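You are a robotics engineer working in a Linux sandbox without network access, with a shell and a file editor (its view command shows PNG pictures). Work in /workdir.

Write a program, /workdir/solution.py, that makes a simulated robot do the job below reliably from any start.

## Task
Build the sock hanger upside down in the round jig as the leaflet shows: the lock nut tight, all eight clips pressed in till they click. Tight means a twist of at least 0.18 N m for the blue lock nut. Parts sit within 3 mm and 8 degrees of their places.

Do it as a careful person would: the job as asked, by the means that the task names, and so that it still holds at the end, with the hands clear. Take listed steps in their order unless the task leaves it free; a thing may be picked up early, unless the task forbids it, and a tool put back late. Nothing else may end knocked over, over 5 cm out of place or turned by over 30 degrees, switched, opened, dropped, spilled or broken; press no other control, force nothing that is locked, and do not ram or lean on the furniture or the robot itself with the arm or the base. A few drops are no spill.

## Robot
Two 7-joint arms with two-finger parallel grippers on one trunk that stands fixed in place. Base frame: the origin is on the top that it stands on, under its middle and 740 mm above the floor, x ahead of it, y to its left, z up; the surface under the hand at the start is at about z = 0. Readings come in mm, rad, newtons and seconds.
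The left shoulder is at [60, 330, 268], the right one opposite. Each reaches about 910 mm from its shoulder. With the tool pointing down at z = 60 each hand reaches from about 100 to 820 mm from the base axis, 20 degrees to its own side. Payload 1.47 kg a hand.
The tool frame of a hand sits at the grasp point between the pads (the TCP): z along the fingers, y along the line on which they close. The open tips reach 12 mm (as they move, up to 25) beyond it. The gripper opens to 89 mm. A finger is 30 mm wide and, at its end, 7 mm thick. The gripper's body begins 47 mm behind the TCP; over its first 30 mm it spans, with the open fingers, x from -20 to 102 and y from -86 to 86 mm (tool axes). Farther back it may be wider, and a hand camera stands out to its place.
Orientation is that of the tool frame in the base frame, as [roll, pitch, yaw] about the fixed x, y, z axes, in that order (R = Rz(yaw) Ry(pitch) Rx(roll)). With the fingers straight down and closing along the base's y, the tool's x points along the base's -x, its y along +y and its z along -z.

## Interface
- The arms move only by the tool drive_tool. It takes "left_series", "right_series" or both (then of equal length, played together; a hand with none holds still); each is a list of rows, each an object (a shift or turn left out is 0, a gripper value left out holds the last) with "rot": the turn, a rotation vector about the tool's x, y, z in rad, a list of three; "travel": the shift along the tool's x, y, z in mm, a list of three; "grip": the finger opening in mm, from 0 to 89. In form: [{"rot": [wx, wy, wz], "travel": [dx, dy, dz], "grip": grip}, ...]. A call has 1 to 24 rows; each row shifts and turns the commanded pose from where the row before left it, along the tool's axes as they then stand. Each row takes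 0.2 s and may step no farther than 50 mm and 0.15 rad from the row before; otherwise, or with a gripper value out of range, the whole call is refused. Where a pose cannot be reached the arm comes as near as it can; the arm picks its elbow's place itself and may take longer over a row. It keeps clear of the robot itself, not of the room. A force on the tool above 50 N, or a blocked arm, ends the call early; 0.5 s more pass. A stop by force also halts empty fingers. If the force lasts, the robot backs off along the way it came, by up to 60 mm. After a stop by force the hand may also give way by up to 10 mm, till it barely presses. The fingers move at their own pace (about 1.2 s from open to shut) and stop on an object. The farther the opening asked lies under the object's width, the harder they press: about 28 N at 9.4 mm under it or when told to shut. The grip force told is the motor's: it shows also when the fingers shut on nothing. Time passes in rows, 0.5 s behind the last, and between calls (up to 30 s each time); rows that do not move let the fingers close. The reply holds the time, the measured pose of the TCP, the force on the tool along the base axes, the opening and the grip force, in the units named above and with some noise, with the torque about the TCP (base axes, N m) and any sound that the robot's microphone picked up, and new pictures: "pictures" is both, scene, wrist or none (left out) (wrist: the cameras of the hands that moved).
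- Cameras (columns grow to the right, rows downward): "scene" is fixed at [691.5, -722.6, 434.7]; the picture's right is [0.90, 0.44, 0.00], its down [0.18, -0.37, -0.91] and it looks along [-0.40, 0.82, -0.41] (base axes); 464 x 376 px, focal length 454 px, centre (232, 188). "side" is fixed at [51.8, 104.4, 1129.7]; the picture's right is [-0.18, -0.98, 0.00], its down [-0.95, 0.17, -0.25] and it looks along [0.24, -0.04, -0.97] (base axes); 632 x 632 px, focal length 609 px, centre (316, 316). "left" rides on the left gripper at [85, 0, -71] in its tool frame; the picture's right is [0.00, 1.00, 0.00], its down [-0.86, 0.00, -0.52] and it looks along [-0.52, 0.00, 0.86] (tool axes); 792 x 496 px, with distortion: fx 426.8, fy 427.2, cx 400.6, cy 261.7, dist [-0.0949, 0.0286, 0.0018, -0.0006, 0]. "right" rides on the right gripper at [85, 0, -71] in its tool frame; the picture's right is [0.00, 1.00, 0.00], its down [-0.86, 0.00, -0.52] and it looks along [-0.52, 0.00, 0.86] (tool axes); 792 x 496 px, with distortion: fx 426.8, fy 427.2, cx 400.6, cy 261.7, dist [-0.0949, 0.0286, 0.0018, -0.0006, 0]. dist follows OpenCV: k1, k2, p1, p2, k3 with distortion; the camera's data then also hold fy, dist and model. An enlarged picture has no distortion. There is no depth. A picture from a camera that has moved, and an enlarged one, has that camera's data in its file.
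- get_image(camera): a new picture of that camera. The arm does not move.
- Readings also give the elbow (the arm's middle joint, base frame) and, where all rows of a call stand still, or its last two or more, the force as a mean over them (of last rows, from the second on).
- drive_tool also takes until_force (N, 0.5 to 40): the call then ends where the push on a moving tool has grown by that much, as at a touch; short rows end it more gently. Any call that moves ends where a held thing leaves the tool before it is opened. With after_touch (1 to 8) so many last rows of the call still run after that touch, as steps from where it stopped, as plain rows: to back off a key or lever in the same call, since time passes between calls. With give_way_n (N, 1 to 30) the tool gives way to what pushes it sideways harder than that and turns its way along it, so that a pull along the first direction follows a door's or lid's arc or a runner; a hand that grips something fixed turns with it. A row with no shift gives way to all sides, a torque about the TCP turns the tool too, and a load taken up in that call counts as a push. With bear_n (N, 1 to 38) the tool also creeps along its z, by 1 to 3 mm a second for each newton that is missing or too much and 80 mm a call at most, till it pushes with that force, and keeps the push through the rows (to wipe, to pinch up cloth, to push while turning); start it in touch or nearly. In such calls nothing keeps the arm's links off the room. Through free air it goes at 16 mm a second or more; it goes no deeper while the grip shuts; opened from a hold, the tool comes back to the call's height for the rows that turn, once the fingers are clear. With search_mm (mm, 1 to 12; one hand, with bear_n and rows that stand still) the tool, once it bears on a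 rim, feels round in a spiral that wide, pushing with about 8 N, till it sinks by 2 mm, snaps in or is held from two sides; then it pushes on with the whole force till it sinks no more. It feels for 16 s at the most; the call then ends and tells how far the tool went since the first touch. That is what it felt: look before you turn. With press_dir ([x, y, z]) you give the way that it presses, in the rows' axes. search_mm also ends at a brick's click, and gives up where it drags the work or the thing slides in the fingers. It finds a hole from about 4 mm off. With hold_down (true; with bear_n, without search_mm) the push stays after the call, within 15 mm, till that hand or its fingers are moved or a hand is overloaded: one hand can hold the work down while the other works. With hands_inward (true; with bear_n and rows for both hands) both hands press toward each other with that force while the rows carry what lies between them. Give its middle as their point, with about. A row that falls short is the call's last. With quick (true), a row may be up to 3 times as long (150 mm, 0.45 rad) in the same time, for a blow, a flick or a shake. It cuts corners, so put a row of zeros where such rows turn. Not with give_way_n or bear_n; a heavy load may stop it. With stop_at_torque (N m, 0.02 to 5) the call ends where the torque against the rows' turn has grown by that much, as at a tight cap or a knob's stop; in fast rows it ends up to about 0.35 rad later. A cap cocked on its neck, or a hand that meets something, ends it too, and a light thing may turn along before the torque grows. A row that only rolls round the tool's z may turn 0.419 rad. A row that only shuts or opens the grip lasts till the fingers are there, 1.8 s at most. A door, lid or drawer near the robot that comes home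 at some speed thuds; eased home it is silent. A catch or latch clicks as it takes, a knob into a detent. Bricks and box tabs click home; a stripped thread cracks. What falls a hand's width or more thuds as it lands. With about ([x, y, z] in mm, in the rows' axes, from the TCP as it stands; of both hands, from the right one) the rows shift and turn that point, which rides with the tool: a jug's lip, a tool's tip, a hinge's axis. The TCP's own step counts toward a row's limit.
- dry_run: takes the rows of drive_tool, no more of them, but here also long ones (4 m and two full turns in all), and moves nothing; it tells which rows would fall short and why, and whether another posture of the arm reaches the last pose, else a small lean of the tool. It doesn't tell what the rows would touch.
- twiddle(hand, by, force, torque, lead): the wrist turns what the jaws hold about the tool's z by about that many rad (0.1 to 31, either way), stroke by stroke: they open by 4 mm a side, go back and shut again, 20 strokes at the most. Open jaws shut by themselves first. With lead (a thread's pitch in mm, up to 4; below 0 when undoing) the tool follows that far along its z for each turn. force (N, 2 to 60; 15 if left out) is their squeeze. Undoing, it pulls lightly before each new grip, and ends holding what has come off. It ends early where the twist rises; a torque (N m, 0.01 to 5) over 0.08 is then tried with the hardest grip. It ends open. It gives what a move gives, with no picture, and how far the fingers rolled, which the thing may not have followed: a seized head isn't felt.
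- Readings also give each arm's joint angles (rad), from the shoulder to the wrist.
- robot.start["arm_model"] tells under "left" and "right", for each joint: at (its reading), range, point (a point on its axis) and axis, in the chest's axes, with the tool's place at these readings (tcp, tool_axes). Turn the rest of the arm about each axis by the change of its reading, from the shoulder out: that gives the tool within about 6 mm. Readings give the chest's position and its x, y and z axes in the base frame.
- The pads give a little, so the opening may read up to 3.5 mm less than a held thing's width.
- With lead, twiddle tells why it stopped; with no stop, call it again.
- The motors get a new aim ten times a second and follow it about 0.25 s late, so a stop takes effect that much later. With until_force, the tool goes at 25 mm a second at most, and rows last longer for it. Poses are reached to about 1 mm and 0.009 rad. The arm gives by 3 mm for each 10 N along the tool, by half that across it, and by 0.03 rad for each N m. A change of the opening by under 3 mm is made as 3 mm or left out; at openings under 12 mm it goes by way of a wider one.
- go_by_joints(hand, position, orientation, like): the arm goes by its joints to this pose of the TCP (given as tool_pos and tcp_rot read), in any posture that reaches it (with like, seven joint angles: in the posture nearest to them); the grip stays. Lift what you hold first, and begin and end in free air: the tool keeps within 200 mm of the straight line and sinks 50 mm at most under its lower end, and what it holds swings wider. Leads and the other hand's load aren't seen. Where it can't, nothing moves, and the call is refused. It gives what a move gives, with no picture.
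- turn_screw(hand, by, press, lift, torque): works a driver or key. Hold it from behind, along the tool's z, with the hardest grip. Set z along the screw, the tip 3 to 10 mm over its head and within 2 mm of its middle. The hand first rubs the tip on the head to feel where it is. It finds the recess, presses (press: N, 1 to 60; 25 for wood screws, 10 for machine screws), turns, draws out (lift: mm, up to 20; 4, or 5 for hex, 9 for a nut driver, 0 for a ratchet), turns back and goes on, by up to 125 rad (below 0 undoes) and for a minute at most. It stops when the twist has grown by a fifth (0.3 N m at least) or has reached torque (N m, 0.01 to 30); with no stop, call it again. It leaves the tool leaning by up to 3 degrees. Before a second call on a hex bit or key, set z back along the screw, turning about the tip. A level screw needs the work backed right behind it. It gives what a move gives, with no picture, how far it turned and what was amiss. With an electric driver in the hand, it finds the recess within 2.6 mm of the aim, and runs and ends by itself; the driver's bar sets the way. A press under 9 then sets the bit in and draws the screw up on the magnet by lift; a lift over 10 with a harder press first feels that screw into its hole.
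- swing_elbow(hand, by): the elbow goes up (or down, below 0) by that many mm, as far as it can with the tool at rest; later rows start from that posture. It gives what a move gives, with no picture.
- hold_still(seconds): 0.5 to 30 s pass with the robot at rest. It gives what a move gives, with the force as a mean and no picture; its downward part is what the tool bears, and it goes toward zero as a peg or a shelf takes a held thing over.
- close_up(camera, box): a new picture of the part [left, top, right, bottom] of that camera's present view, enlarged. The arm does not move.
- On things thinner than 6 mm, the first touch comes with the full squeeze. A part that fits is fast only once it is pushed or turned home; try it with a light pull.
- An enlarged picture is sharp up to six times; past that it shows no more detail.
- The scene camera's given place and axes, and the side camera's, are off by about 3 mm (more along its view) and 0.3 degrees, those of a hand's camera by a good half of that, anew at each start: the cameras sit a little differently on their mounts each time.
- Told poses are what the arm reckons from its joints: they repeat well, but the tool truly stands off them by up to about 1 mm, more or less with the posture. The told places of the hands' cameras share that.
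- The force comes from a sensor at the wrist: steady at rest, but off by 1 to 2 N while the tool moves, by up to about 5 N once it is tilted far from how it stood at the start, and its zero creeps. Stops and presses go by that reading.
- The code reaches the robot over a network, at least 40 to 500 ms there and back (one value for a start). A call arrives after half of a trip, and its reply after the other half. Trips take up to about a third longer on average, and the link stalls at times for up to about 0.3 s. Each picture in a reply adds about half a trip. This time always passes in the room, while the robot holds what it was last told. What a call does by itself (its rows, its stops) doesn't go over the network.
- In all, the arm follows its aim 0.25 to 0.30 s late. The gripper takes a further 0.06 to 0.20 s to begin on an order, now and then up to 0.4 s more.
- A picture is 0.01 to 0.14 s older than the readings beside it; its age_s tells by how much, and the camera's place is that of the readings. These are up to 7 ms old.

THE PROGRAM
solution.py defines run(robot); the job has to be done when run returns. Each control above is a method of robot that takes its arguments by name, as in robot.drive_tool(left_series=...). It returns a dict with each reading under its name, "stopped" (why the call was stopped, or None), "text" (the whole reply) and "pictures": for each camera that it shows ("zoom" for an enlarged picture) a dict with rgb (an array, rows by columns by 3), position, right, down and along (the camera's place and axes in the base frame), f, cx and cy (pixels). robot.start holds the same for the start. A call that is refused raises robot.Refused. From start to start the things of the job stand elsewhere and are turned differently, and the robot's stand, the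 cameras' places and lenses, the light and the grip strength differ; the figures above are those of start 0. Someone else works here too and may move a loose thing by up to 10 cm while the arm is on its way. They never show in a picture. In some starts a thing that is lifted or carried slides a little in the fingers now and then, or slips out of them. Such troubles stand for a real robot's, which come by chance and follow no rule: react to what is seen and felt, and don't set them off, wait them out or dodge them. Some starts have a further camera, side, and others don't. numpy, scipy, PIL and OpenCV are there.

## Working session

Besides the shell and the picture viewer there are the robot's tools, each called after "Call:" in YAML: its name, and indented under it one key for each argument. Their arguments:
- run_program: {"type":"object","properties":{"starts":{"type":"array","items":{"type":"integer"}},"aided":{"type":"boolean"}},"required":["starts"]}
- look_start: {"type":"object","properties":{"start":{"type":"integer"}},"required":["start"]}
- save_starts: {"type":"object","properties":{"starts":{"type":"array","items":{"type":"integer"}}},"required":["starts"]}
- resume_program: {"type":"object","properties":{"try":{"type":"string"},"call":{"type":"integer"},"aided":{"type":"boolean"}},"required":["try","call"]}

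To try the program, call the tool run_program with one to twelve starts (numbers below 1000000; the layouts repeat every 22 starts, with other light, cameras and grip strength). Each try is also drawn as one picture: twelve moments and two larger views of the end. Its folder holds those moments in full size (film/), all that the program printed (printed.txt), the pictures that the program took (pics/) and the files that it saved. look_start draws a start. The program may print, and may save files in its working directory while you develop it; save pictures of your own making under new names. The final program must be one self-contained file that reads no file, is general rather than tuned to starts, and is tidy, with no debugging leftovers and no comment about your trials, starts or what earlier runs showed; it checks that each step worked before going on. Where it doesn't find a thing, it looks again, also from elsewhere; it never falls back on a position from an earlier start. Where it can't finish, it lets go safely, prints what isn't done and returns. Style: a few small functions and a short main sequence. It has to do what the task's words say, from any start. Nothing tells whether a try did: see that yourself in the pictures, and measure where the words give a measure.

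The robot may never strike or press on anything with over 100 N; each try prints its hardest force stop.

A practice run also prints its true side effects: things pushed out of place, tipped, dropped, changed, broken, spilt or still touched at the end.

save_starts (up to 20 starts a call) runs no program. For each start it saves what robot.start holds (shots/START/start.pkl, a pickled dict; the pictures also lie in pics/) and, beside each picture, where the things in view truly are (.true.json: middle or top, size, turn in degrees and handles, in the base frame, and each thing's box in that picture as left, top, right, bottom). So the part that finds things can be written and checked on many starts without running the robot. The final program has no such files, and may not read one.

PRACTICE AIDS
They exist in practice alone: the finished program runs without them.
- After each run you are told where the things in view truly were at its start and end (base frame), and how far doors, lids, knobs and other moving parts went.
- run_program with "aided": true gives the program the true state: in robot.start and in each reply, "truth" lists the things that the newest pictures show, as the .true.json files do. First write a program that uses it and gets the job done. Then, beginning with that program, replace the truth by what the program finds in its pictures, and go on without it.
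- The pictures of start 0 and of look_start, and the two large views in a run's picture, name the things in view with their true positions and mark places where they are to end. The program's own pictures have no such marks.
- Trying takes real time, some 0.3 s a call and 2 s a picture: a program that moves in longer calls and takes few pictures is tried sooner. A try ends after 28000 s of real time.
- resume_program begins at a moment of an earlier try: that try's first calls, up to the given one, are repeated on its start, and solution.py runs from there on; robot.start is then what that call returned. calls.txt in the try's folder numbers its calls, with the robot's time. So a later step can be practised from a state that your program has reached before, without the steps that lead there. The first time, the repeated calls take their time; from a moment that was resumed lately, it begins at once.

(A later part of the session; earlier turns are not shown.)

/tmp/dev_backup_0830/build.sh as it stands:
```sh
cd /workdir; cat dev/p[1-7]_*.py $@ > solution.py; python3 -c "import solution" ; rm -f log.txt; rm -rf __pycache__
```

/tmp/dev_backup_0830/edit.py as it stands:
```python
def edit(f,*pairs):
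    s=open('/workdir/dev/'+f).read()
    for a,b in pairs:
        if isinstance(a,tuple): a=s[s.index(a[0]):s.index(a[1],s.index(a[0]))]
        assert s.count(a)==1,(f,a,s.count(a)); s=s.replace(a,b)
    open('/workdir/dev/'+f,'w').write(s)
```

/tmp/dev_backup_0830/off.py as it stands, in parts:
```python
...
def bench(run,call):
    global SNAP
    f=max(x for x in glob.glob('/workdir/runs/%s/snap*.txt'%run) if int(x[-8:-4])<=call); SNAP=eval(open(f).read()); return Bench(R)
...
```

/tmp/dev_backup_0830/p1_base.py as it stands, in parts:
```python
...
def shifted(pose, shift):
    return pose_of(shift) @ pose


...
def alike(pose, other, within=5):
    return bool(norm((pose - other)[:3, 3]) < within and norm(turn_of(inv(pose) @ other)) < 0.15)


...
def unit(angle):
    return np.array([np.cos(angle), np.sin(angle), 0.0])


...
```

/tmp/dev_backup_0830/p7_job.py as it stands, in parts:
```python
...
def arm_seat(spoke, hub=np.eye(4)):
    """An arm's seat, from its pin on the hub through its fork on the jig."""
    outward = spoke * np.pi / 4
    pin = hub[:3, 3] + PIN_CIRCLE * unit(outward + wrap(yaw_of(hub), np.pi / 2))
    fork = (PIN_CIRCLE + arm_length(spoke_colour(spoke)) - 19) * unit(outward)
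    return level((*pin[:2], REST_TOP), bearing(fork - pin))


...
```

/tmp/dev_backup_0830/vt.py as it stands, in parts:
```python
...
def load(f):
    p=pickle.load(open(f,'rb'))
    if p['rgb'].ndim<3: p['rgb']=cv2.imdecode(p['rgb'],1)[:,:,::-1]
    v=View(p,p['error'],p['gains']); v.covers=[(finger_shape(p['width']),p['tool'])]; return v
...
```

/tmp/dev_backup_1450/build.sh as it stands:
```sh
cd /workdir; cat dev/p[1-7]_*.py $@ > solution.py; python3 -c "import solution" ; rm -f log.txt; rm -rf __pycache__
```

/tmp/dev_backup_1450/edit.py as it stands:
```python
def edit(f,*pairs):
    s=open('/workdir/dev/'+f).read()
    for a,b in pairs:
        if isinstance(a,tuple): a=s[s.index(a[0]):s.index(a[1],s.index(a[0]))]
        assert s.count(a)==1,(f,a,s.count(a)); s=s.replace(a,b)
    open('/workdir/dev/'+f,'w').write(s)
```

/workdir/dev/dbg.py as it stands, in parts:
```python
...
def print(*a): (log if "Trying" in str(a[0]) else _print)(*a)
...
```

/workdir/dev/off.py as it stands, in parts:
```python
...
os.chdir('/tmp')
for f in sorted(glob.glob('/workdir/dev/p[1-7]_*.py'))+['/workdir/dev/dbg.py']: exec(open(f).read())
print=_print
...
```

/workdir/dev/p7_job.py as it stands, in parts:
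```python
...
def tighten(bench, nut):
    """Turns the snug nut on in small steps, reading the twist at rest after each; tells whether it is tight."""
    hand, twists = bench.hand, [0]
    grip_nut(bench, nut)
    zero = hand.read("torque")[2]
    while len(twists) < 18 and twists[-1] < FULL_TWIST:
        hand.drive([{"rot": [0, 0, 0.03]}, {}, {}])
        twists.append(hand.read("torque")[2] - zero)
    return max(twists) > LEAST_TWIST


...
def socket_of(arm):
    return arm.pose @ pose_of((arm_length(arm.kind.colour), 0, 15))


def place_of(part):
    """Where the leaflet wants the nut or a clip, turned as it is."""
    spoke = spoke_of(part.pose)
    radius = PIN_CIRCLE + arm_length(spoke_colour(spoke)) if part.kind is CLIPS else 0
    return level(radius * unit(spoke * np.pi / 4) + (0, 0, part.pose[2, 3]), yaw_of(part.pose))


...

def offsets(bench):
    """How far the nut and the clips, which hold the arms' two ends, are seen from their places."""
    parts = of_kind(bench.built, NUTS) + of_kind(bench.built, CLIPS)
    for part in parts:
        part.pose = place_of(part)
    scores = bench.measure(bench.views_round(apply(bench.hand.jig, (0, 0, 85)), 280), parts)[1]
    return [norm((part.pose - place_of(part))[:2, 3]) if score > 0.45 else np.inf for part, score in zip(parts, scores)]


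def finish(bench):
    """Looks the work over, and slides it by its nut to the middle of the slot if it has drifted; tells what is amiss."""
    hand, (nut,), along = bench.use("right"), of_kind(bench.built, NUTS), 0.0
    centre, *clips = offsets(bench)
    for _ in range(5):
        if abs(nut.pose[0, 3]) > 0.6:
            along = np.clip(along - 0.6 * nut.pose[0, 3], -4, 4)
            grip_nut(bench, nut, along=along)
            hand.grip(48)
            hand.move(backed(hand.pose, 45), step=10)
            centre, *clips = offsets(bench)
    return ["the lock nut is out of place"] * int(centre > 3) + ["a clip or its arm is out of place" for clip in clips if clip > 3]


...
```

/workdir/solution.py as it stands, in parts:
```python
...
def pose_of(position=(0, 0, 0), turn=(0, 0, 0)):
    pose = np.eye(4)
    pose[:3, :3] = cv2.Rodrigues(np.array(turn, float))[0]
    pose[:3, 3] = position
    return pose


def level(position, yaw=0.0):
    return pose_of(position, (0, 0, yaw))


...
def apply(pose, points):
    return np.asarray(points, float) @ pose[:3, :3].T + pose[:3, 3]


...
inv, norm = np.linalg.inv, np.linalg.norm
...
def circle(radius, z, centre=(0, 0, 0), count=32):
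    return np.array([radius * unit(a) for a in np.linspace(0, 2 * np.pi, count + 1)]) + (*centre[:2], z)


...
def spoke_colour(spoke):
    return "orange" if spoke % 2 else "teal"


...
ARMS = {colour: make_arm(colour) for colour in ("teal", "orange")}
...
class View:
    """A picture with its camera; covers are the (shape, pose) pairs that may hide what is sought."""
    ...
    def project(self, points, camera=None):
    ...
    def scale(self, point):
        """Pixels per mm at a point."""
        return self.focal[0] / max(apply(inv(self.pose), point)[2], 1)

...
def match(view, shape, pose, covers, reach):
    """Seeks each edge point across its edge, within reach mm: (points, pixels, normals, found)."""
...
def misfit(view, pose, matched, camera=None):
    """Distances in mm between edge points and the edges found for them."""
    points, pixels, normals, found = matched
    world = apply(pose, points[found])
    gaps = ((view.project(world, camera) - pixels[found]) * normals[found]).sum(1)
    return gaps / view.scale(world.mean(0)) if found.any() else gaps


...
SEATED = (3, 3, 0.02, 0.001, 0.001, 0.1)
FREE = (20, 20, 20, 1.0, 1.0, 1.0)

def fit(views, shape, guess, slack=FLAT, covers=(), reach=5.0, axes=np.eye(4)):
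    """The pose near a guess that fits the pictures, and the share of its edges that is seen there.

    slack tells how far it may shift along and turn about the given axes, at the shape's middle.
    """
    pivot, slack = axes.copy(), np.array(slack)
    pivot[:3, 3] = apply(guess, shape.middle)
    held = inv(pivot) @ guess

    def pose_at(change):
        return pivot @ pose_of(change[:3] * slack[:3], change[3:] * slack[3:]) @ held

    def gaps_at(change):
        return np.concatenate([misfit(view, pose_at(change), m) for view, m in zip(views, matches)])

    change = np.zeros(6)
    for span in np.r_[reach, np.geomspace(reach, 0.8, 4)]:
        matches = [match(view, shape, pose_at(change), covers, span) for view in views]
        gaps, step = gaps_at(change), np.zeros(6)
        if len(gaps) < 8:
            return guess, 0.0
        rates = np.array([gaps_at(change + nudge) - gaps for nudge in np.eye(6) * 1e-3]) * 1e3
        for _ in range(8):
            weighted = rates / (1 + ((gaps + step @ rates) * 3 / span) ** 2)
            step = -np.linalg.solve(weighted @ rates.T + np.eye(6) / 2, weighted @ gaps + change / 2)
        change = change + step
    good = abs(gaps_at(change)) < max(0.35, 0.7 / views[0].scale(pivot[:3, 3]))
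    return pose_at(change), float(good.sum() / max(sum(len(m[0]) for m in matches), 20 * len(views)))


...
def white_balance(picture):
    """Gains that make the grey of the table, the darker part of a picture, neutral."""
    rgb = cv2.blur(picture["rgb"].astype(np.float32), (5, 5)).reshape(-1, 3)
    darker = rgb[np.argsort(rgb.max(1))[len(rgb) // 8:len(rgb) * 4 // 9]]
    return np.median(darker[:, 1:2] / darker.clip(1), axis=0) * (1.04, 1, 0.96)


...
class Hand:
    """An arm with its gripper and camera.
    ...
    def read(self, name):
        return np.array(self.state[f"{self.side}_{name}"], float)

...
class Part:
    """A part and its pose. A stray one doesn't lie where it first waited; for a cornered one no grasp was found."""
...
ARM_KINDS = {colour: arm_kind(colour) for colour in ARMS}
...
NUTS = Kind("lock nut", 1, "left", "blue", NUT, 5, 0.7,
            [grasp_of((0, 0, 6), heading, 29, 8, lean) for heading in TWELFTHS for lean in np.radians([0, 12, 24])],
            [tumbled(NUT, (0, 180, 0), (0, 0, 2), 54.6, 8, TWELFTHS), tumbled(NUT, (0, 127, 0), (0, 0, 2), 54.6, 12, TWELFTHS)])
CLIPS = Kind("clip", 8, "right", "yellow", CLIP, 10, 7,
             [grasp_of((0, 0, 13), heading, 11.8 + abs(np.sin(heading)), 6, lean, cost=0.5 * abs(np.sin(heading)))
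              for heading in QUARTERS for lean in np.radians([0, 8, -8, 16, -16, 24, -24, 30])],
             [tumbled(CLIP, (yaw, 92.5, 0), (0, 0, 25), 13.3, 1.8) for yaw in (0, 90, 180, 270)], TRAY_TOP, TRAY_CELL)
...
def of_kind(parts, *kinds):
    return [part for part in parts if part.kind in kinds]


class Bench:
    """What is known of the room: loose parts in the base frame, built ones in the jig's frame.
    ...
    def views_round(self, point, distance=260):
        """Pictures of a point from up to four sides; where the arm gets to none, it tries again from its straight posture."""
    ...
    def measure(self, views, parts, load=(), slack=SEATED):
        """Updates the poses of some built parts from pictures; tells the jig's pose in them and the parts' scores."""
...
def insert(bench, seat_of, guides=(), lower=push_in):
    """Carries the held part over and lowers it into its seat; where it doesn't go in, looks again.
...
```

```bash
cd /workdir; cp solution.py /tmp/solution_064.py; grep -ln "^SEATED" dev/p*.py; python - <<'E'
import glob,os
exec(open('/workdir/dev/edit.py').read())
f=os.path.basename(next(x for x in glob.glob('/workdir/dev/p[1-7]_*.py') if '\nSEATED' in open(x).read()))
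edit(f,("FREE = (20, 20, 20, 1.0, 1.0, 1.0)","SETTLED = (3, 3, 1, 0.02, 0.02, 0.1)\nFREE = (20, 20, 20, 1.0, 1.0, 1.0)"),
 ("    pivot, slack = axes.copy(), np.array(slack)\n","    if not views:\n        return guess, 0.0\n    pivot, slack = axes.copy(), np.array(slack)\n"))
edit('p7_job.py',('''def offsets(bench):
    """How far the nut and the clips, which hold the arms' two ends, are seen from their places."""
    parts = of_kind(bench.built, NUTS) + of_kind(bench.built, CLIPS)
    for part in parts:
        part.pose = place_of(part)
    scores = bench.measure(bench.views_round(apply(bench.hand.jig, (0, 0, 85)), 280), parts)[1]
    return [norm((part.pose - place_of(part))[:2, 3]) if score > 0.45 else np.inf for part, score in zip(parts, scores)]
''','''def offset(bench, views, part):
    """How far the nut or a clip is seen from its place; one that can't be made out is looked at again from close by."""
    part.pose = place_of(part)
    score, = bench.measure(views, [part], slack=SETTLED)[1]
    if score <= 0.45:
        score, = bench.measure(bench.views_round(apply(bench.hand.jig, part.middle), 200), [part], slack=SETTLED)[1]
    return norm((part.pose - place_of(part))[:2, 3]) if score > 0.45 else np.inf


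def offsets(bench):
    """The offsets of the nut and the clips, which hold the arms' two ends."""
    views = bench.views_round(apply(bench.hand.jig, (0, 0, 85)), 280)
    return [offset(bench, views, part) for part in of_kind(bench.built, NUTS) + of_kind(bench.built, CLIPS)]
'''),
('''    return ["the lock nut is out of place"] * int(centre > 3) + ["a clip or its arm is out of place" for clip in clips if clip > 3]
''','''    print(f"The lock nut is seen {centre:.1f} mm from its place, the clips {max(clips):.1f} mm at most.")
    return ["the lock nut is not seen in its place"] * int(centre > 3) + ["a clip is not seen in its place" for clip in clips if clip > 3]
'''),
('''        twists.append(hand.read("torque")[2] - zero)
''','''        twists.append(hand.read("torque")[2] - zero)
    print(f"The lock nut took a twist of {max(twists):.2f} N m.")
'''))
E
sh dev/build.sh; diff /tmp/solution_064.py solution.py
cat > /tmp/t_fin.py <<'E'
import sys,glob,json,pickle,time; sys.path.insert(0,'/workdir')
import solution as S
from solution import *
from PIL import Image
class R: Refused=KeyError; start=pickle.load(open('/workdir/shots/4/start.pkl','rb'))
b=Bench(R); b.hand=h=b.hands['right']; h.jig=b.jig=level((365.4,50.3,0),np.pi/2)
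views=[]
for n in (760,763,766,769):
    p=json.load(open(f'/workdir/runs/064_start21/pics/{n}_right.json')); p['rgb']=np.array(Image.open(f'/workdir/runs/064_start21/pics/{n}_right.png').convert('RGB')); p['position']=np.array(p['position']); views.append(View(p))
b.built=[Part(ARM_KINDS[spoke_colour(s)],arm_seat(s)) for s in range(8)]+[Part(NUTS,level((0,0,80)))]
b.built+=[Part(CLIPS,socket_of(a)) for a in b.built[:8]]
for second in (views,[]):
    Bench.views_round=lambda self,p,d=260: views if d==280 else (print('second look') or second)
    Bench.use=lambda self,s:h; Hand.grip=Hand.move=lambda *a,**k:None; S.grip_nut=lambda *a,**k:print('slide',k)
    t=time.process_time(); print(np.round(offsets(b),1),time.process_time()-t)
print(finish(b))
E
timeout 400 python /tmp/t_fin.py; python -m pyflakes solution.py 2>/dev/null
```

```text
dev/p3_vision.py
421a422
> SETTLED = (3, 3, 1, 0.02, 0.02, 0.1)
429a431,432
>     if not views:
>         return guess, 0.0
1535a1539
>     print(f"The lock nut took a twist of {max(twists):.2f} N m.")
1644a1649,1657
> def offset(bench, views, part):
>     """How far the nut or a clip is seen from its place; one that can't be made out is looked at again from close by."""
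>     part.pose = place_of(part)
>     score, = bench.measure(views, [part], slack=SETTLED)[1]
>     if score <= 0.45:
>         score, = bench.measure(bench.views_round(apply(bench.hand.jig, part.middle), 200), [part], slack=SETTLED)[1]
>     return norm((part.pose - place_of(part))[:2, 3]) if score > 0.45 else np.inf
> 
> 
1646,1651c1659,1661
<     """How far the nut and the clips, which hold the arms' two ends, are seen from their places."""
<     parts = of_kind(bench.built, NUTS) + of_kind(bench.built, CLIPS)
<     for part in parts:
<         part.pose = place_of(part)
<     scores = bench.measure(bench.views_round(apply(bench.hand.jig, (0, 0, 85)), 280), parts)[1]
<     return [norm((part.pose - place_of(part))[:2, 3]) if score > 0.45 else np.inf for part, score in zip(parts, scores)]
---
>     """The offsets of the nut and the clips, which hold the arms' two ends."""
>     views = bench.views_round(apply(bench.hand.jig, (0, 0, 85)), 280)
>     return [offset(bench, views, part) for part in of_kind(bench.built, NUTS) + of_kind(bench.built, CLIPS)]
1665c1675,1676
<     return ["the lock nut is out of place"] * int(centre > 3) + ["a clip or its arm is out of place" for clip in clips if clip > 3]
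---
>     print(f"The lock nut is seen {centre:.1f} mm from its place, the clips {max(clips):.1f} mm at most.")
>     return ["the lock nut is not seen in its place"] * int(centre > 3) + ["a clip is not seen in its place" for clip in clips if clip > 3]
[0.2 2.  1.1 2.1 0.3 0.8 0.4 0.9 1.3] 2.388873737
[0.2 2.1 1.1 2.1 0.3 0.9 0.4 0.9 1.3] 2.1702235560000003
second look
The lock nut is seen 0.2 mm from its place, the clips inf mm at most.
['a clip is not seen in its place']
```

Call:
run_program:
  starts: [88,89,90,91,92,93]
  aided: false

```text
start 88: the program ran to its end; ended at 1412 s after 730 calls; force stops 0; side effects: none; picture: runs/065_start88/film.png
truly, at the start (base frame, mm): white hanger hook middle [496.0, -138.0, 50.0], turned -67.0 degrees; grey pinned hub middle [468.0, -280.0, 9.0], turned -86.0 degrees; long teal arm middle [215.0, 243.0, 8.0], turned -73.0 degrees; short orange arm middle [116.0, 433.0, 8.0], turned -85.0 degrees; long teal arm middle [281.0, 299.0, 8.0], turned -102.0 degrees; short orange arm middle [253.0, 479.0, 8.0], turned -52.0 degrees; long teal arm middle [342.0, 273.0, 8.0], turned -79.0 degrees; short orange arm middle [334.0, 463.0, 8.0], turned -95.0 degrees; long teal arm middle [412.0, 315.0, 8.0], turned -66.0 degrees; short orange arm middle [477.0, 445.0, 8.0], turned -64.0 degrees; yellow swivel clip middle [133.0, -125.0, 31.0], turned -53.0 degrees; yellow swivel clip middle [161.0, -161.0, 31.0], turned -53.0 degrees; yellow swivel clip middle [188.0, -198.0, 31.0], turned -53.0 degrees; yellow swivel clip middle [216.0, -235.0, 31.0], turned -53.0 degrees; yellow swivel clip middle [174.0, -95.0, 31.0], turned -53.0 degrees; yellow swivel clip middle [201.0, -132.0, 31.0], turned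 -53.0 degrees
truly, at the end (base frame, mm): white hanger hook middle [364.0, 49.0, 50.0], turned -90.0 degrees; grey pinned hub middle [365.0, 50.0, 71.0], turned 0.0 degrees; long teal arm middle [289.0, 50.0, 80.0], turned 180.0 degrees; short orange arm middle [324.0, 9.0, 80.0], turned -135.0 degrees; long teal arm middle [365.0, 125.0, 80.0], turned 90.0 degrees; short orange arm middle [405.0, 90.0, 80.0], turned 44.0 degrees; long teal arm middle [364.0, -25.0, 80.0], turned -90.0 degrees; short orange arm middle [324.0, 90.0, 80.0], turned 135.0 degrees; long teal arm middle [440.0, 49.0, 80.0], turned 0.0 degrees; short orange arm middle [405.0, 9.0, 80.0], turned -45.0 degrees; yellow swivel clip middle [430.0, -15.0, 102.0], turned -46.0 degrees; yellow swivel clip middle [300.0, 115.0, 102.0], turned -45.0 degrees; yellow swivel clip middle [430.0, 114.0, 102.0], turned -134.0 degrees; yellow swivel clip middle [300.0, -15.0, 102.0], turned -137.0 degrees; yellow swivel clip middle [492.0, 49.0, 102.0], turned 180.0 degrees; yellow swivel clip middle [365.0, -78.0, 102.0], turned -91.0 degrees
The lock nut took a twist of 0.33 N m.
The lock nut is seen 0.8 mm from its place, the clips 1.2 mm at most.
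The sock hanger is built.

start 89: the program ran to its end; ended at 1579 s after 885 calls; force stops 0; side effects: none; picture: runs/065_start89/film.png
truly, at the start (base frame, mm): white hanger hook middle [485.0, -84.0, 50.0], turned -116.0 degrees; grey pinned hub middle [521.0, -267.0, 9.0], turned -87.0 degrees; long teal arm middle [152.0, 261.0, 8.0], turned -76.0 degrees; short orange arm middle [372.0, 328.0, 8.0], turned -103.0 degrees; long teal arm middle [228.0, 195.0, 8.0], turned -78.0 degrees; short orange arm middle [289.0, 405.0, 8.0], turned -99.0 degrees; long teal arm middle [318.0, 253.0, 8.0], turned -99.0 degrees; short orange arm middle [354.0, 437.0, 8.0], turned -88.0 degrees; long teal arm middle [425.0, 268.0, 8.0], turned -97.0 degrees; short orange arm middle [507.0, 462.0, 8.0], turned -104.0 degrees; yellow swivel clip middle [167.0, -140.0, 31.0], turned -71.0 degrees; yellow swivel clip middle [182.0, -184.0, 31.0], turned -71.0 degrees; yellow swivel clip middle [198.0, -227.0, 31.0], turned -71.0 degrees; yellow swivel clip middle [213.0, -271.0, 31.0], turned -71.0 degrees; yellow swivel clip middle [214.0, -124.0, 31.0], turned -71.0 degrees; yellow swivel clip middle [229.0, -167.0, 31.0], turned -71.0 degrees
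truly, at the end (base frame, mm): white hanger hook middle [365.0, 49.0, 50.0], turned -90.0 degrees; grey pinned hub middle [365.0, 49.0, 71.0], turned 1.0 degrees; long teal arm middle [365.0, 124.0, 80.0], turned 90.0 degrees; short orange arm middle [325.0, 90.0, 80.0], turned 134.0 degrees; long teal arm middle [290.0, 50.0, 80.0], turned 179.0 degrees; short orange arm middle [324.0, 9.0, 80.0], turned -136.0 degrees; long teal arm middle [366.0, -26.0, 80.0], turned -90.0 degrees; short orange arm middle [405.0, 90.0, 80.0], turned 46.0 degrees; long teal arm middle [441.0, 50.0, 80.0], turned 1.0 degrees; short orange arm middle [406.0, 9.0, 80.0], turned -44.0 degrees; yellow swivel clip middle [237.0, 51.0, 102.0], turned -1.0 degrees; yellow swivel clip middle [431.0, -15.0, 102.0], turned 133.0 degrees; yellow swivel clip middle [429.0, 115.0, 102.0], turned -137.0 degrees; yellow swivel clip middle [301.0, 115.0, 102.0], turned -46.0 degrees; yellow swivel clip middle [300.0, -15.0, 102.0], turned -135.0 degrees; yellow swivel clip middle [493.0, 51.0, 102.0], turned 178.0 degrees
Trying again: the orange arm was not where it had been.
Trying again: the lock nut had to come off again.
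The lock nut took a twist of 0.38 N m.
The lock nut is seen 0.7 mm from its place, the clips 1.9 mm at most.
The sock hanger is built.

start 90: the program ran to its end; ended at 2053 s after 989 calls; force stops 0; side effects: none; picture: runs/065_start90/film.png
truly, at the start (base frame, mm): white hanger hook middle [440.0, -180.0, 50.0], turned -126.0 degrees; grey pinned hub middle [431.0, -286.0, 9.0], turned -91.0 degrees; long teal arm middle [205.0, 314.0, 8.0], turned -129.0 degrees; short orange arm middle [164.0, 453.0, 8.0], turned -95.0 degrees; long teal arm middle [188.0, 161.0, 8.0], turned -63.0 degrees; short orange arm middle [293.0, 470.0, 8.0], turned -86.0 degrees; long teal arm middle [290.0, 295.0, 8.0], turned -97.0 degrees; short orange arm middle [447.0, 445.0, 8.0], turned -95.0 degrees; long teal arm middle [377.0, 239.0, 8.0], turned -85.0 degrees; short orange arm middle [494.0, 386.0, 8.0], turned -106.0 degrees; yellow swivel clip middle [262.0, -173.0, 31.0], turned -95.0 degrees; yellow swivel clip middle [257.0, -219.0, 31.0], turned -95.0 degrees; yellow swivel clip middle [253.0, -265.0, 31.0], turned -95.0 degrees; yellow swivel clip middle [249.0, -310.0, 31.0], turned -95.0 degrees; yellow swivel clip middle [311.0, -177.0, 31.0], turned -95.0 degrees; yellow swivel clip middle [307.0, -223.0, 31.0], turned -95.0 degrees
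truly, at the end (base frame, mm): white hanger hook middle [365.0, 50.0, 50.0], turned -91.0 degrees; grey pinned hub middle [365.0, 50.0, 71.0], turned 88.0 degrees; long teal arm middle [290.0, 51.0, 80.0], turned -180.0 degrees; short orange arm middle [405.0, 91.0, 80.0], turned 47.0 degrees; long teal arm middle [366.0, 125.0, 80.0], turned 91.0 degrees; short orange arm middle [325.0, 91.0, 80.0], turned 136.0 degrees; long teal arm middle [365.0, -26.0, 80.0], turned -90.0 degrees; short orange arm middle [324.0, 10.0, 80.0], turned -135.0 degrees; long teal arm middle [440.0, 50.0, 80.0], turned 1.0 degrees; short orange arm middle [406.0, 10.0, 80.0], turned -44.0 degrees; yellow swivel clip middle [300.0, 115.0, 102.0], turned -44.0 degrees; yellow swivel clip middle [366.0, -78.0, 102.0], turned 88.0 degrees; yellow swivel clip middle [365.0, 178.0, 102.0], turned -89.0 degrees; yellow swivel clip middle [237.0, 51.0, 102.0], turned 1.0 degrees; yellow swivel clip middle [429.0, 116.0, 102.0], turned -136.0 degrees; yellow swivel clip middle [431.0, -14.0, 102.0], turned 133.0 degrees
Trying again: the orange arm was not where it had been.
Trying again: the orange arm was not where it had been.
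Trying again: the orange arm was not where it had been.
Trying again: the orange arm was not where it had been.
Trying again: the orange arm was not where it had been.
Trying again: the orange arm was not where it had been.
Trying again: the orange arm was not where it had been.
Trying again: the orange arm was not where it had been.
Trying again: the orange arm was not where it had been.
Trying again: the orange arm was not where it had been.
The lock nut took a twist of 0.40 N m.
The lock nut is seen 0.1 mm from its place, the clips 1.2 mm at most.
The sock hanger is built.

start 91: the program ran to its end; ended at 1467 s after 732 calls; force stops 0; side effects: none; picture: runs/065_start91/film.png
truly, at the start (base frame, mm): white hanger hook middle [490.0, -181.0, 50.0], turned -59.0 degrees; grey pinned hub middle [496.0, -301.0, 9.0], turned -54.0 degrees; long teal arm middle [215.0, 204.0, 8.0], turned -57.0 degrees; short orange arm middle [219.0, 373.0, 8.0], turned -52.0 degrees; long teal arm middle [295.0, 293.0, 8.0], turned -91.0 degrees; short orange arm middle [297.0, 426.0, 8.0], turned -83.0 degrees; long teal arm middle [338.0, 280.0, 8.0], turned -84.0 degrees; short orange arm middle [349.0, 416.0, 8.0], turned -99.0 degrees; long teal arm middle [434.0, 251.0, 8.0], turned -93.0 degrees; short orange arm middle [426.0, 484.0, 8.0], turned -73.0 degrees; yellow swivel clip middle [273.0, -183.0, 31.0], turned -113.0 degrees; yellow swivel clip middle [255.0, -226.0, 31.0], turned -113.0 degrees; yellow swivel clip middle [237.0, -268.0, 31.0], turned -113.0 degrees; yellow swivel clip middle [219.0, -310.0, 31.0], turned -113.0 degrees; yellow swivel clip middle [319.0, -203.0, 31.0], turned -113.0 degrees; yellow swivel clip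 middle [301.0, -245.0, 31.0], turned -113.0 degrees
truly, at the end (base frame, mm): white hanger hook middle [365.0, 50.0, 50.0], turned -91.0 degrees; grey pinned hub middle [365.0, 51.0, 71.0], turned -2.0 degrees; long teal arm middle [366.0, 126.0, 80.0], turned 90.0 degrees; short orange arm middle [324.0, 10.0, 80.0], turned -135.0 degrees; long teal arm middle [290.0, 51.0, 80.0], turned -179.0 degrees; short orange arm middle [324.0, 92.0, 80.0], turned 135.0 degrees; long teal arm middle [365.0, -25.0, 80.0], turned -89.0 degrees; short orange arm middle [405.0, 91.0, 80.0], turned 46.0 degrees; long teal arm middle [441.0, 51.0, 80.0], turned 0.0 degrees; short orange arm middle [406.0, 10.0, 80.0], turned -44.0 degrees; yellow swivel clip middle [365.0, -78.0, 102.0], turned -91.0 degrees; yellow swivel clip middle [430.0, -14.0, 102.0], turned 132.0 degrees; yellow swivel clip middle [300.0, 116.0, 102.0], turned -44.0 degrees; yellow swivel clip middle [300.0, -15.0, 102.0], turned -137.0 degrees; yellow swivel clip middle [493.0, 51.0, 102.0], turned 179.0 degrees; yellow swivel clip middle [237.0, 50.0, 102.0], turned 1.0 degrees
Trying again: the hub was not where it had been.
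The lock nut took a twist of 0.37 N m.
The lock nut is seen 0.4 mm from its place, the clips 1.6 mm at most.
The sock hanger is built.

start 92: the program ran to its end; ended at 1358 s after 760 calls; force stops 0; side effects: none; picture: runs/065_start92/film.png
truly, at the start (base frame, mm): white hanger hook middle [460.0, -225.0, 50.0], turned -85.0 degrees; grey pinned hub middle [492.0, -349.0, 9.0], turned -104.0 degrees; long teal arm middle [137.0, 177.0, 8.0], turned -120.0 degrees; short orange arm middle [161.0, 335.0, 8.0], turned -110.0 degrees; long teal arm middle [268.0, 112.0, 8.0], turned -99.0 degrees; short orange arm middle [282.0, 368.0, 8.0], turned -113.0 degrees; long teal arm middle [335.0, 143.0, 8.0], turned -105.0 degrees; short orange arm middle [341.0, 308.0, 8.0], turned -88.0 degrees; long teal arm middle [415.0, 204.0, 8.0], turned -65.0 degrees; short orange arm middle [497.0, 255.0, 8.0], turned -104.0 degrees; yellow swivel clip middle [244.0, -245.0, 31.0], turned -108.0 degrees; yellow swivel clip middle [229.0, -289.0, 31.0], turned -108.0 degrees; yellow swivel clip middle [215.0, -332.0, 31.0], turned -108.0 degrees; yellow swivel clip middle [201.0, -376.0, 31.0], turned -108.0 degrees; yellow swivel clip middle [291.0, -261.0, 31.0], turned -108.0 degrees; yellow swivel clip middle [277.0, -304.0, 31.0], turned -108.0 degrees
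truly, at the end (base frame, mm): white hanger hook middle [365.0, -50.0, 50.0], turned -92.0 degrees; grey pinned hub middle [365.0, -51.0, 71.0], turned -2.0 degrees; long teal arm middle [440.0, -51.0, 80.0], turned 1.0 degrees; short orange arm middle [405.0, -10.0, 80.0], turned 45.0 degrees; long teal arm middle [365.0, 25.0, 80.0], turned 90.0 degrees; short orange arm middle [324.0, -10.0, 80.0], turned 135.0 degrees; long teal arm middle [289.0, -50.0, 80.0], turned -180.0 degrees; short orange arm middle [405.0, -91.0, 80.0], turned -43.0 degrees; long teal arm middle [365.0, -126.0, 80.0], turned -89.0 degrees; short orange arm middle [324.0, -91.0, 80.0], turned -133.0 degrees; yellow swivel clip middle [365.0, 77.0, 102.0], turned -89.0 degrees; yellow swivel clip middle [430.0, -115.0, 102.0], turned -46.0 degrees; yellow swivel clip middle [300.0, 15.0, 102.0], turned 135.0 degrees; yellow swivel clip middle [429.0, 14.0, 102.0], turned -134.0 degrees; yellow swivel clip middle [492.0, -50.0, 102.0], turned -177.0 degrees; yellow swivel clip middle [366.0, -179.0, 102.0], turned 90.0 degrees
Trying again: the teal arm could not go straight to a seat.
The lock nut took a twist of 0.36 N m.
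Trying again: the clip stands in its socket but has not clicked.
The lock nut is seen 0.4 mm from its place, the clips 2.5 mm at most.
The sock hanger is built.

start 93: the program ran to its end; ended at 1468 s after 726 calls; force stops 0; side effects: none; picture: runs/065_start93/film.png
truly, at the start (base frame, mm): white hanger hook middle [393.0, -132.0, 50.0], turned -89.0 degrees; grey pinned hub middle [400.0, -263.0, 9.0], turned -97.0 degrees; long teal arm middle [175.0, 188.0, 8.0], turned -115.0 degrees; short orange arm middle [189.0, 356.0, 8.0], turned -90.0 degrees; long teal arm middle [246.0, 253.0, 8.0], turned -92.0 degrees; short orange arm middle [217.0, 477.0, 8.0], turned -66.0 degrees; long teal arm middle [296.0, 314.0, 8.0], turned -86.0 degrees; short orange arm middle [297.0, 463.0, 8.0], turned -90.0 degrees; long teal arm middle [347.0, 316.0, 8.0], turned -88.0 degrees; short orange arm middle [361.0, 441.0, 8.0], turned -81.0 degrees; yellow swivel clip middle [240.0, -138.0, 31.0], turned -127.0 degrees; yellow swivel clip middle [212.0, -174.0, 31.0], turned -127.0 degrees; yellow swivel clip middle [184.0, -211.0, 31.0], turned -127.0 degrees; yellow swivel clip middle [156.0, -247.0, 31.0], turned -127.0 degrees; yellow swivel clip middle [279.0, -168.0, 31.0], turned -127.0 degrees; yellow swivel clip middle [251.0, -205.0, 31.0], turned -127.0 degrees
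truly, at the end (base frame, mm): white hanger hook middle [315.0, 50.0, 50.0], turned -91.0 degrees; grey pinned hub middle [316.0, 50.0, 71.0], turned 89.0 degrees; long teal arm middle [390.0, 50.0, 80.0], turned 1.0 degrees; short orange arm middle [275.0, 90.0, 80.0], turned 135.0 degrees; long teal arm middle [315.0, 125.0, 80.0], turned 91.0 degrees; short orange arm middle [355.0, 90.0, 80.0], turned 47.0 degrees; long teal arm middle [240.0, 50.0, 80.0], turned -179.0 degrees; short orange arm middle [274.0, 9.0, 80.0], turned -134.0 degrees; long teal arm middle [315.0, -26.0, 80.0], turned -89.0 degrees; short orange arm middle [356.0, 9.0, 80.0], turned -44.0 degrees; yellow swivel clip middle [316.0, -78.0, 102.0], turned -89.0 degrees; yellow swivel clip middle [314.0, 177.0, 102.0], turned -89.0 degrees; yellow swivel clip middle [250.0, -16.0, 102.0], turned -134.0 degrees; yellow swivel clip middle [250.0, 115.0, 102.0], turned -44.0 degrees; yellow swivel clip middle [443.0, 50.0, 102.0], turned -179.0 degrees; yellow swivel clip middle [187.0, 49.0, 102.0], turned 1.0 degrees
Trying again: the teal arm could not go straight to a seat.
The lock nut took a twist of 0.36 N m.
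The lock nut is seen 0.4 mm from its place, the clips 1.7 mm at most.
The sock hanger is built.
```

View /workdir/runs/065_start90/film.png

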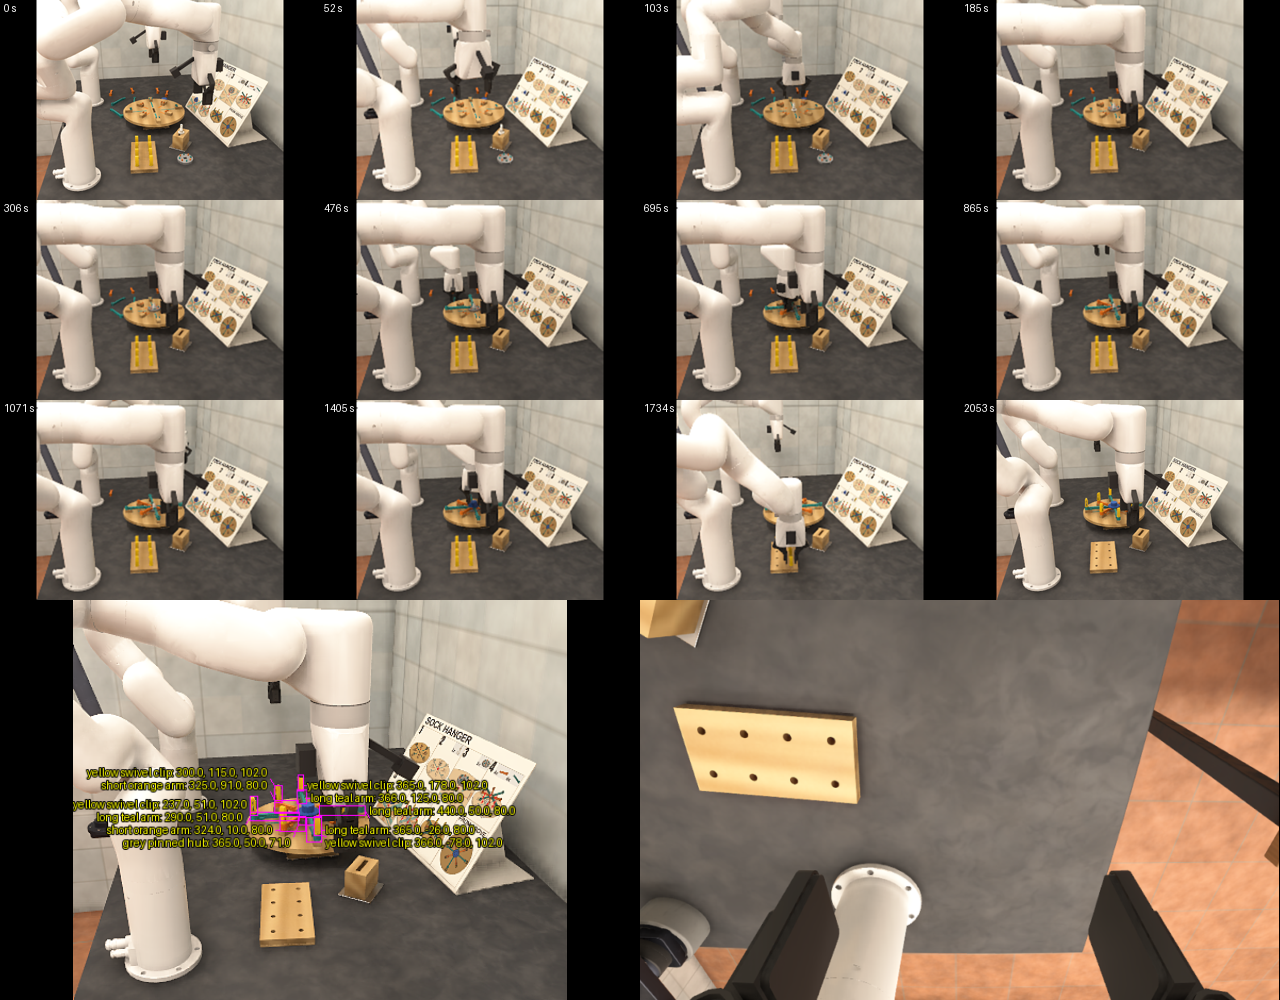

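```bash
cd /workdir; python - <<'E'
import glob,json,numpy as np
fs=sorted(glob.glob('runs/065_start90/pics/*_left.json'),key=lambda f:int(f.split('/')[-1].split('_')[0]))
for f in fs[:75]:
    p=json.load(open(f)); a=np.array(p['along']); q=np.array(p['position'])
    print(f.split('/')[-1][:3],q.round().astype(int).tolist(),(q+a*(8-q[2])/a[2])[:2].round().astype(int).tolist(),end=' | ')
E
```

```text
000 [291, 113, 369] [508, 114] | 096 [247, 77, 229] [374, 117] | 099 [401, -93, 282] [430, 70] | 101 [424, -85, 281] [302, 28] | 103 [445, 135, 221] [320, 101] | 106 [388, 162, 246] [358, 21] | 109 [575, 311, 390] [342, 310] | 112 [323, 553, 391] [261, 330] | 114 [362, 102, 390] [277, 318] | 122 [176, 584, 123] [163, 462] | 126 [576, 311, 390] [344, 311] | 128 [324, 553, 390] [261, 330] | 131 [361, 102, 390] [278, 317] | 133 [601, 196, 390] [382, 129] | 136 [499, 564, 390] [286, 473] | 143 [287, 566, 148] [292, 482] | 147 [574, 310, 391] [345, 310] | 149 [324, 553, 390] [259, 330] | 152 [361, 102, 390] [277, 320] | 154 [602, 196, 390] [380, 127] | 156 [499, 564, 389] [287, 474] | 164 [455, 538, 148] [448, 455] | 167 [575, 311, 391] [345, 311] | 170 [325, 554, 391] [260, 329] | 172 [361, 101, 391] [278, 319] | 174 [602, 197, 390] [381, 127] | 177 [499, 564, 390] [283, 473] | 184 [521, 478, 147] [498, 397] | 188 [574, 311, 391] [345, 312] | 190 [324, 554, 391] [259, 329] | 192 [360, 102, 390] [276, 318] | 194 [601, 196, 391] [381, 128] | 197 [498, 564, 390] [287, 473] | 204 [298, 431, 107] [210, 321] | 214 [419, 51, 152] [213, 51] | 224 [439, 51, 174] [200, 51] | 231 [231, 79, 137] [183, 172] | 241 [366, 212, 178] [367, 74] | 251 [365, 218, 203] [366, 60] | 258 [280, 211, 148] [291, 294] | 268 [366, -108, 189] [366, 2] | 278 [366, -107, 215] [366, 18] | 285 [371, 326, 147]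 [379, 243] | 297 [355, 50, 189] [465, 50] | 306 [356, 51, 214] [480, 51] | 312 [576, 311, 391] [344, 312] | 314 [323, 552, 391] [262, 329] | 321 [175, 584, 123] [164, 461] | 325 [576, 312, 391] [343, 312] | 327 [324, 554, 390] [263, 330] | 329 [361, 102, 390] [277, 317] | 331 [602, 196, 391] [382, 127] | 333 [498, 564, 391] [286, 474] | 341 [288, 565, 147] [293, 481] | 344 [576, 311, 391] [342, 311] | 346 [323, 553, 391] [262, 330] | 348 [361, 101, 390] [277, 319] | 350 [602, 196, 390] [379, 127] | 353 [499, 564, 390] [287, 474] | 360 [455, 538, 147] [448, 455] | 369 [393, 77, 190] [315, 0] | 379 [392, 78, 215] [304, -10] | 386 [520, 477, 147] [497, 396] | 389 [577, 310, 390] [343, 312] | 391 [323, 552, 390] [261, 330] | 393 [362, 102, 390] [277, 318] | 396 [602, 196, 391] [380, 127] | 398 [498, 565, 390] [286, 473] | 405 [175, 584, 122] [164, 461] | 408 [576, 312, 390] [343, 310] | 410 [324, 553, 390] [262, 331] | 412 [361, 102, 390] [278, 317] | 415 [602, 195, 390] [379, 128] | 417 [498, 564, 390] [287, 474] | 424 [287, 565, 147] [292, 481] | 
```

```bash
cd /workdir; cat > /tmp/t90.py <<'E'
import sys,glob,json,pickle,time; sys.path.insert(0,'/workdir')
from solution import *
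from PIL import Image
np.set_printoptions(precision=2,suppress=True,linewidth=200)
run='/workdir/runs/065_start90/pics/'
def pic(n,side='left',run=run):
    p=json.load(open(f'{run}{n:03d}_{side}.json')); p['rgb']=np.array(Image.open(f'{run}{n:03d}_{side}.png').convert('RGB')); p['position']=np.array(p['position']); return p
gains=white_balance(pic(0)); print(gains)
truth=[(164,453,-95),(293,470,-86),(447,445,-95),(494,386,-106)]
sh=ARMS['orange']; tiles=[]
for n,t in ((122,0),(143,1),(164,2),(184,3),(360,2),(386,3)):
    v=View(pic(n),gains=gains); x,y,a=truth[t]
    g=level((x,y,0),np.radians(a))@pose_of(-sh.middle*(1,1,0))
    p,s=fit([v],sh,g); p2,s2=fit([v],sh,g,FREE)
    m=match(v,sh,p,(),.8); gap=np.full(len(m[0]),9.); gap[m[3]]=abs(misfit(v,p,m))
    print(n,'%.2f free %.2f'%(s,s2),(inv(g)@p)[:3,3],(inv(g)@p2)[:3,3],'found %.2f'%m[3].mean(),'scale',v.scale(p[:3,3]))
    px=v.project(apply(p,m[0])); c=px.mean(0).astype(int); k=2
    im=cv2.resize(cv2.getRectSubPix(v.lens['rgb'],(200,300),tuple(map(float,c))),None,fx=k,fy=k,interpolation=cv2.INTER_CUBIC)
    for q,gg in zip((px-c+(99.5,149.5))*k+.5,gap): cv2.circle(im,tuple(map(int,q)),1,(0,255,0) if gg<.35 else (0,0,255) if gg<9 else (255,0,255),-1)
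    tiles.append(im)
Image.fromarray(np.hstack(tiles[:4])).save('/tmp/t90.png')
E
timeout 300 python /tmp/t90.py
```

```text
[0.97 1.   1.05]
122 0.52 free 0.51 [0.53 0.75 0.09] [-0.62  0.74  1.51] found 0.87 scale 2.765436262607339
143 0.52 free 0.63 [-0.01  0.68  0.15] [-1.62  0.68  3.82] found 0.97 scale 2.7082930245263204
164 0.59 free 0.61 [ 0.32 -0.17  0.11] [-0.71 -0.18  2.57] found 0.96 scale 2.7242082969489014
184 0.48 free 0.54 [-0.01  0.26  0.06] [-1.62  0.28  3.93] found 0.91 scale 2.730749584779394
360 0.59 free 0.61 [ 0.46 -0.24  0.08] [-0.58 -0.25  2.59] found 0.98 scale 2.734443454995676
386 0.54 free 0.59 [-0.05  0.41  0.08] [-1.44  0.36  3.41] found 0.91 scale 2.7355460686108155
```

View /tmp/t90.png

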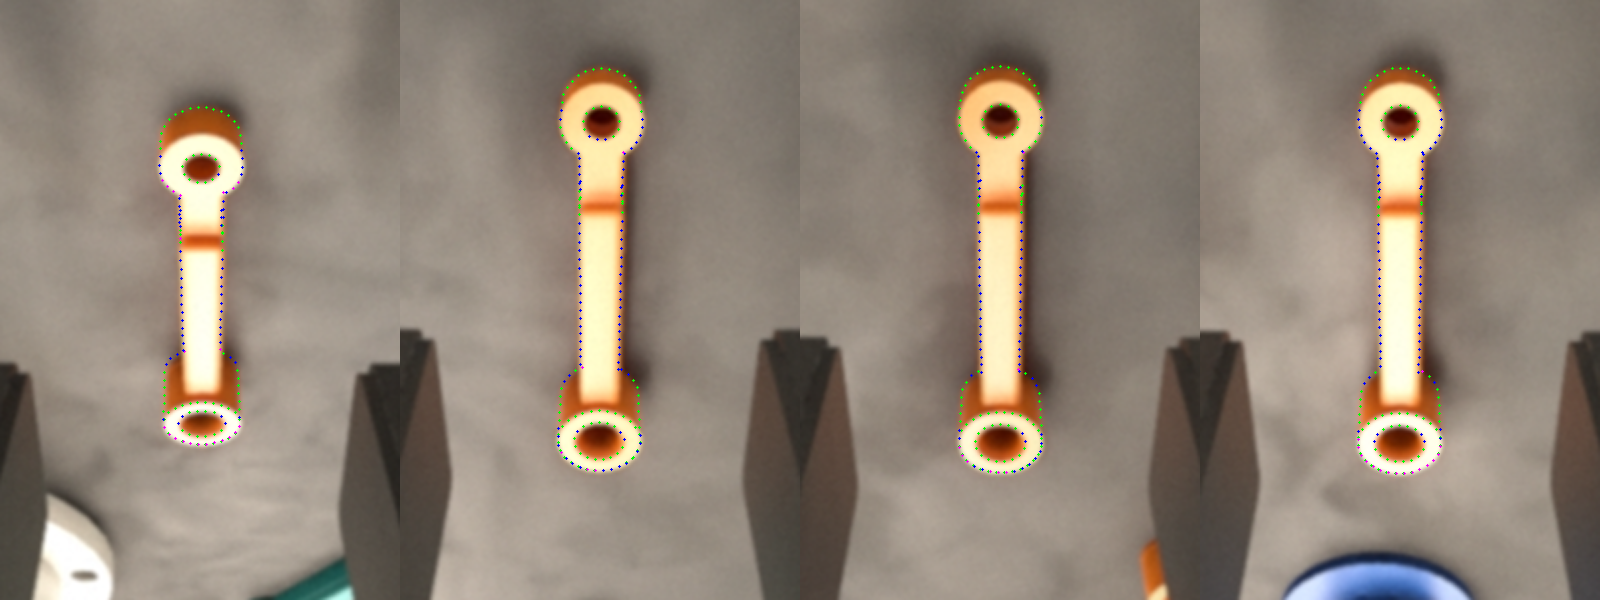

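```bash
cd /workdir; cat > /tmp/t90b.py <<'E'
exec(open('/tmp/t90.py').read().split("sh=ARMS")[0])
sh=ARMS['orange']; rng=np.random.default_rng(0); acc=[]
for n,t in ((122,0),(143,1),(164,2),(184,3)):
    v=View(pic(n),gains=gains); x,y,a=truth[t]
    g=level((x,y,0),np.radians(a))@pose_of(-sh.middle*(1,1,0)); true,_=fit([v],sh,g)
    for _ in range(60):
        d=rng.uniform(4,45)*unit(rng.uniform(0,6.3)); mid=level((x,y,0))
        w=shifted(mid@level((0,0,0),rng.normal()*0.15)@inv(mid)@true,d)
        p,s=fit([v],sh,w)
        if not alike(p,true,2): acc.append((s,alike(p,w,3)))
acc=np.array(acc); print(len(acc),'wrong fits; top scores',np.sort(acc[:,0])[-8:],'of those that stayed put',np.sort(acc[acc[:,1]>0,0])[-8:])
E
timeout 300 python /tmp/t90b.py; timeout 400 python dev/endmeasure.py 065_start92,365,-50 | cut -c1-110; python - <<'E'
import glob,json,numpy as np
fs=sorted(glob.glob('/workdir/runs/065_start92/pics/*_right.json'),key=lambda f:int(f.split('/')[-1].split('_')[0]))
for f in fs[-42:]:
    p=json.load(open(f)); a=np.array(p['along']); q=np.array(p['position'])
    print(f.split('/')[-1][:3],q.round().astype(int).tolist(),(q+a*(80-q[2])/a[2])[:2].round().astype(int).tolist(),end=' | ')
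E
```

```text
[0.97 1.   1.05]
226 wrong fits; top scores [0.31 0.31 0.32 0.32 0.34 0.34 0.37 0.37] of those that stayed put [0.13 0.13 0.14 0.14 0.16 0.21 0.21 0.31]
065_start92 jig [366.  -49.8   0.1] 89.89 scores [0.54, 0.99, 1.0, 0.99]
   0 base [364.8  76.7  86.1] radial/side/up [-0.8  0.2 -0.9] |1.2| tilt 0.2 score 0.73 | seated fit [-0.8  0.
   1 base [299.6  14.5  85.5] radial/side/up [ 0.4  0.7 -1.5] |1.7| tilt 0.5 score 0.72 | seated fit [0.4 0.7]
   2 base [236.3 -51.   86.8] radial/side/up [ 1.2  1.  -0.2] |1.6| tilt 0.5 score 0.73 | seated fit [1.3 0.9]
   3 base [ 299.6 -117.    85.7] radial/side/up [ 2.1  1.2 -1.3] |2.8| tilt 0.8 score 0.61 | seated fit [1.8 1
   4 base [ 365.7 -179.3   86.7] radial/side/up [ 1.8  0.7 -0.3] |1.9| tilt 0.3 score 0.62 | seated fit [1.7 0
   5 base [ 430.4 -114.5   86.1] radial/side/up [ 0.3  0.6 -0.9] |1.1| tilt 0.8 score 0.50 | seated fit [0.3 0
   6 base [492.  -50.1  86.7] radial/side/up [-0.5 -0.1 -0.3] |0.6| tilt 0.1 score 0.54 | seated fit [-0.7 -0.
   7 base [429.3  13.6  86.5] radial/side/up [-1.  -0.5 -0.5] |1.3| tilt 0.3 score 0.63 | seated fit [-1.  -0.
   16 base [365.1 -50.4  79.8] radial/side/up [-0.4 -0.1 -0.2] |0.5| tilt 0.5 score 0.68 | seated fit [-0.4 -0
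042 [366, 34, 232] [366, -57] | 051 [372, 35, 212] [366, -45] | 060 [576, -370, 142] [539, -361] | 071 [366, 36, 201] [366, -37] | 083 [365, 36, 200] [364, -38] | 509 [333, -411, 133] [260, -391] | 518 [514, -69, 180] [410, 34] | 532 [533, -82, 194] [402, 44] | 539 [333, -364, 150] [261, -345] | 548 [378, 91, 194] [290, 5] | 568 [357, -108, 267] [310, -3] | 571 [432, 50, 267] [321, 21] | 574 [289, 150, 268] [300, 37] | 577 [168, 26, 269] [281, 18] | 592 [241, 76, 217] [300, 17] | 606 [240, 73, 240] [309, 8] | 613 [347, -324, 150] [275, -302] | 622 [506, -36, 195] [420, -125] | 637 [519, -26, 211] [413, -133] | 644 [350, -417, 163] [284, -400] | 653 [231, -48, 206] [305, -120] | 665 [229, -43, 230] [314, -128] | 672 [270, -143, 163] [253, -208] | 682 [367, 174, 208] [366, 71] | 695 [365, 179, 232] [366, 61] | 702 [363, -382, 163] [300, -360] | 711 [238, 47, 207] [238, -56] | 725 [237, 54, 228] [238, -66] | 732 [308, -204, 162] [289, -267] | 741 [367, -276, 207] [366, -172] | 754 [366, -286, 226] [366, -159] | 761 [314, -178, 175] [299, -233] | 771 [578, -50, 218] [494, -50] | 785 [592, -47, 231] [479, -50] | 789 [396, -191, 324] [365, -45] | 792 [511, -45, 325] [364, -50] | 795 [386, 94, 324] [366, -53] | 798 [228, -7, 325] [369, -51] | 810 [396, -191, 325] [365, -47] | 813 [511, -44, 325] [364, -49] | 816 [385, 93, 325] [366, -53] | 819 [228, -8, 325] [368, -51] | 
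```

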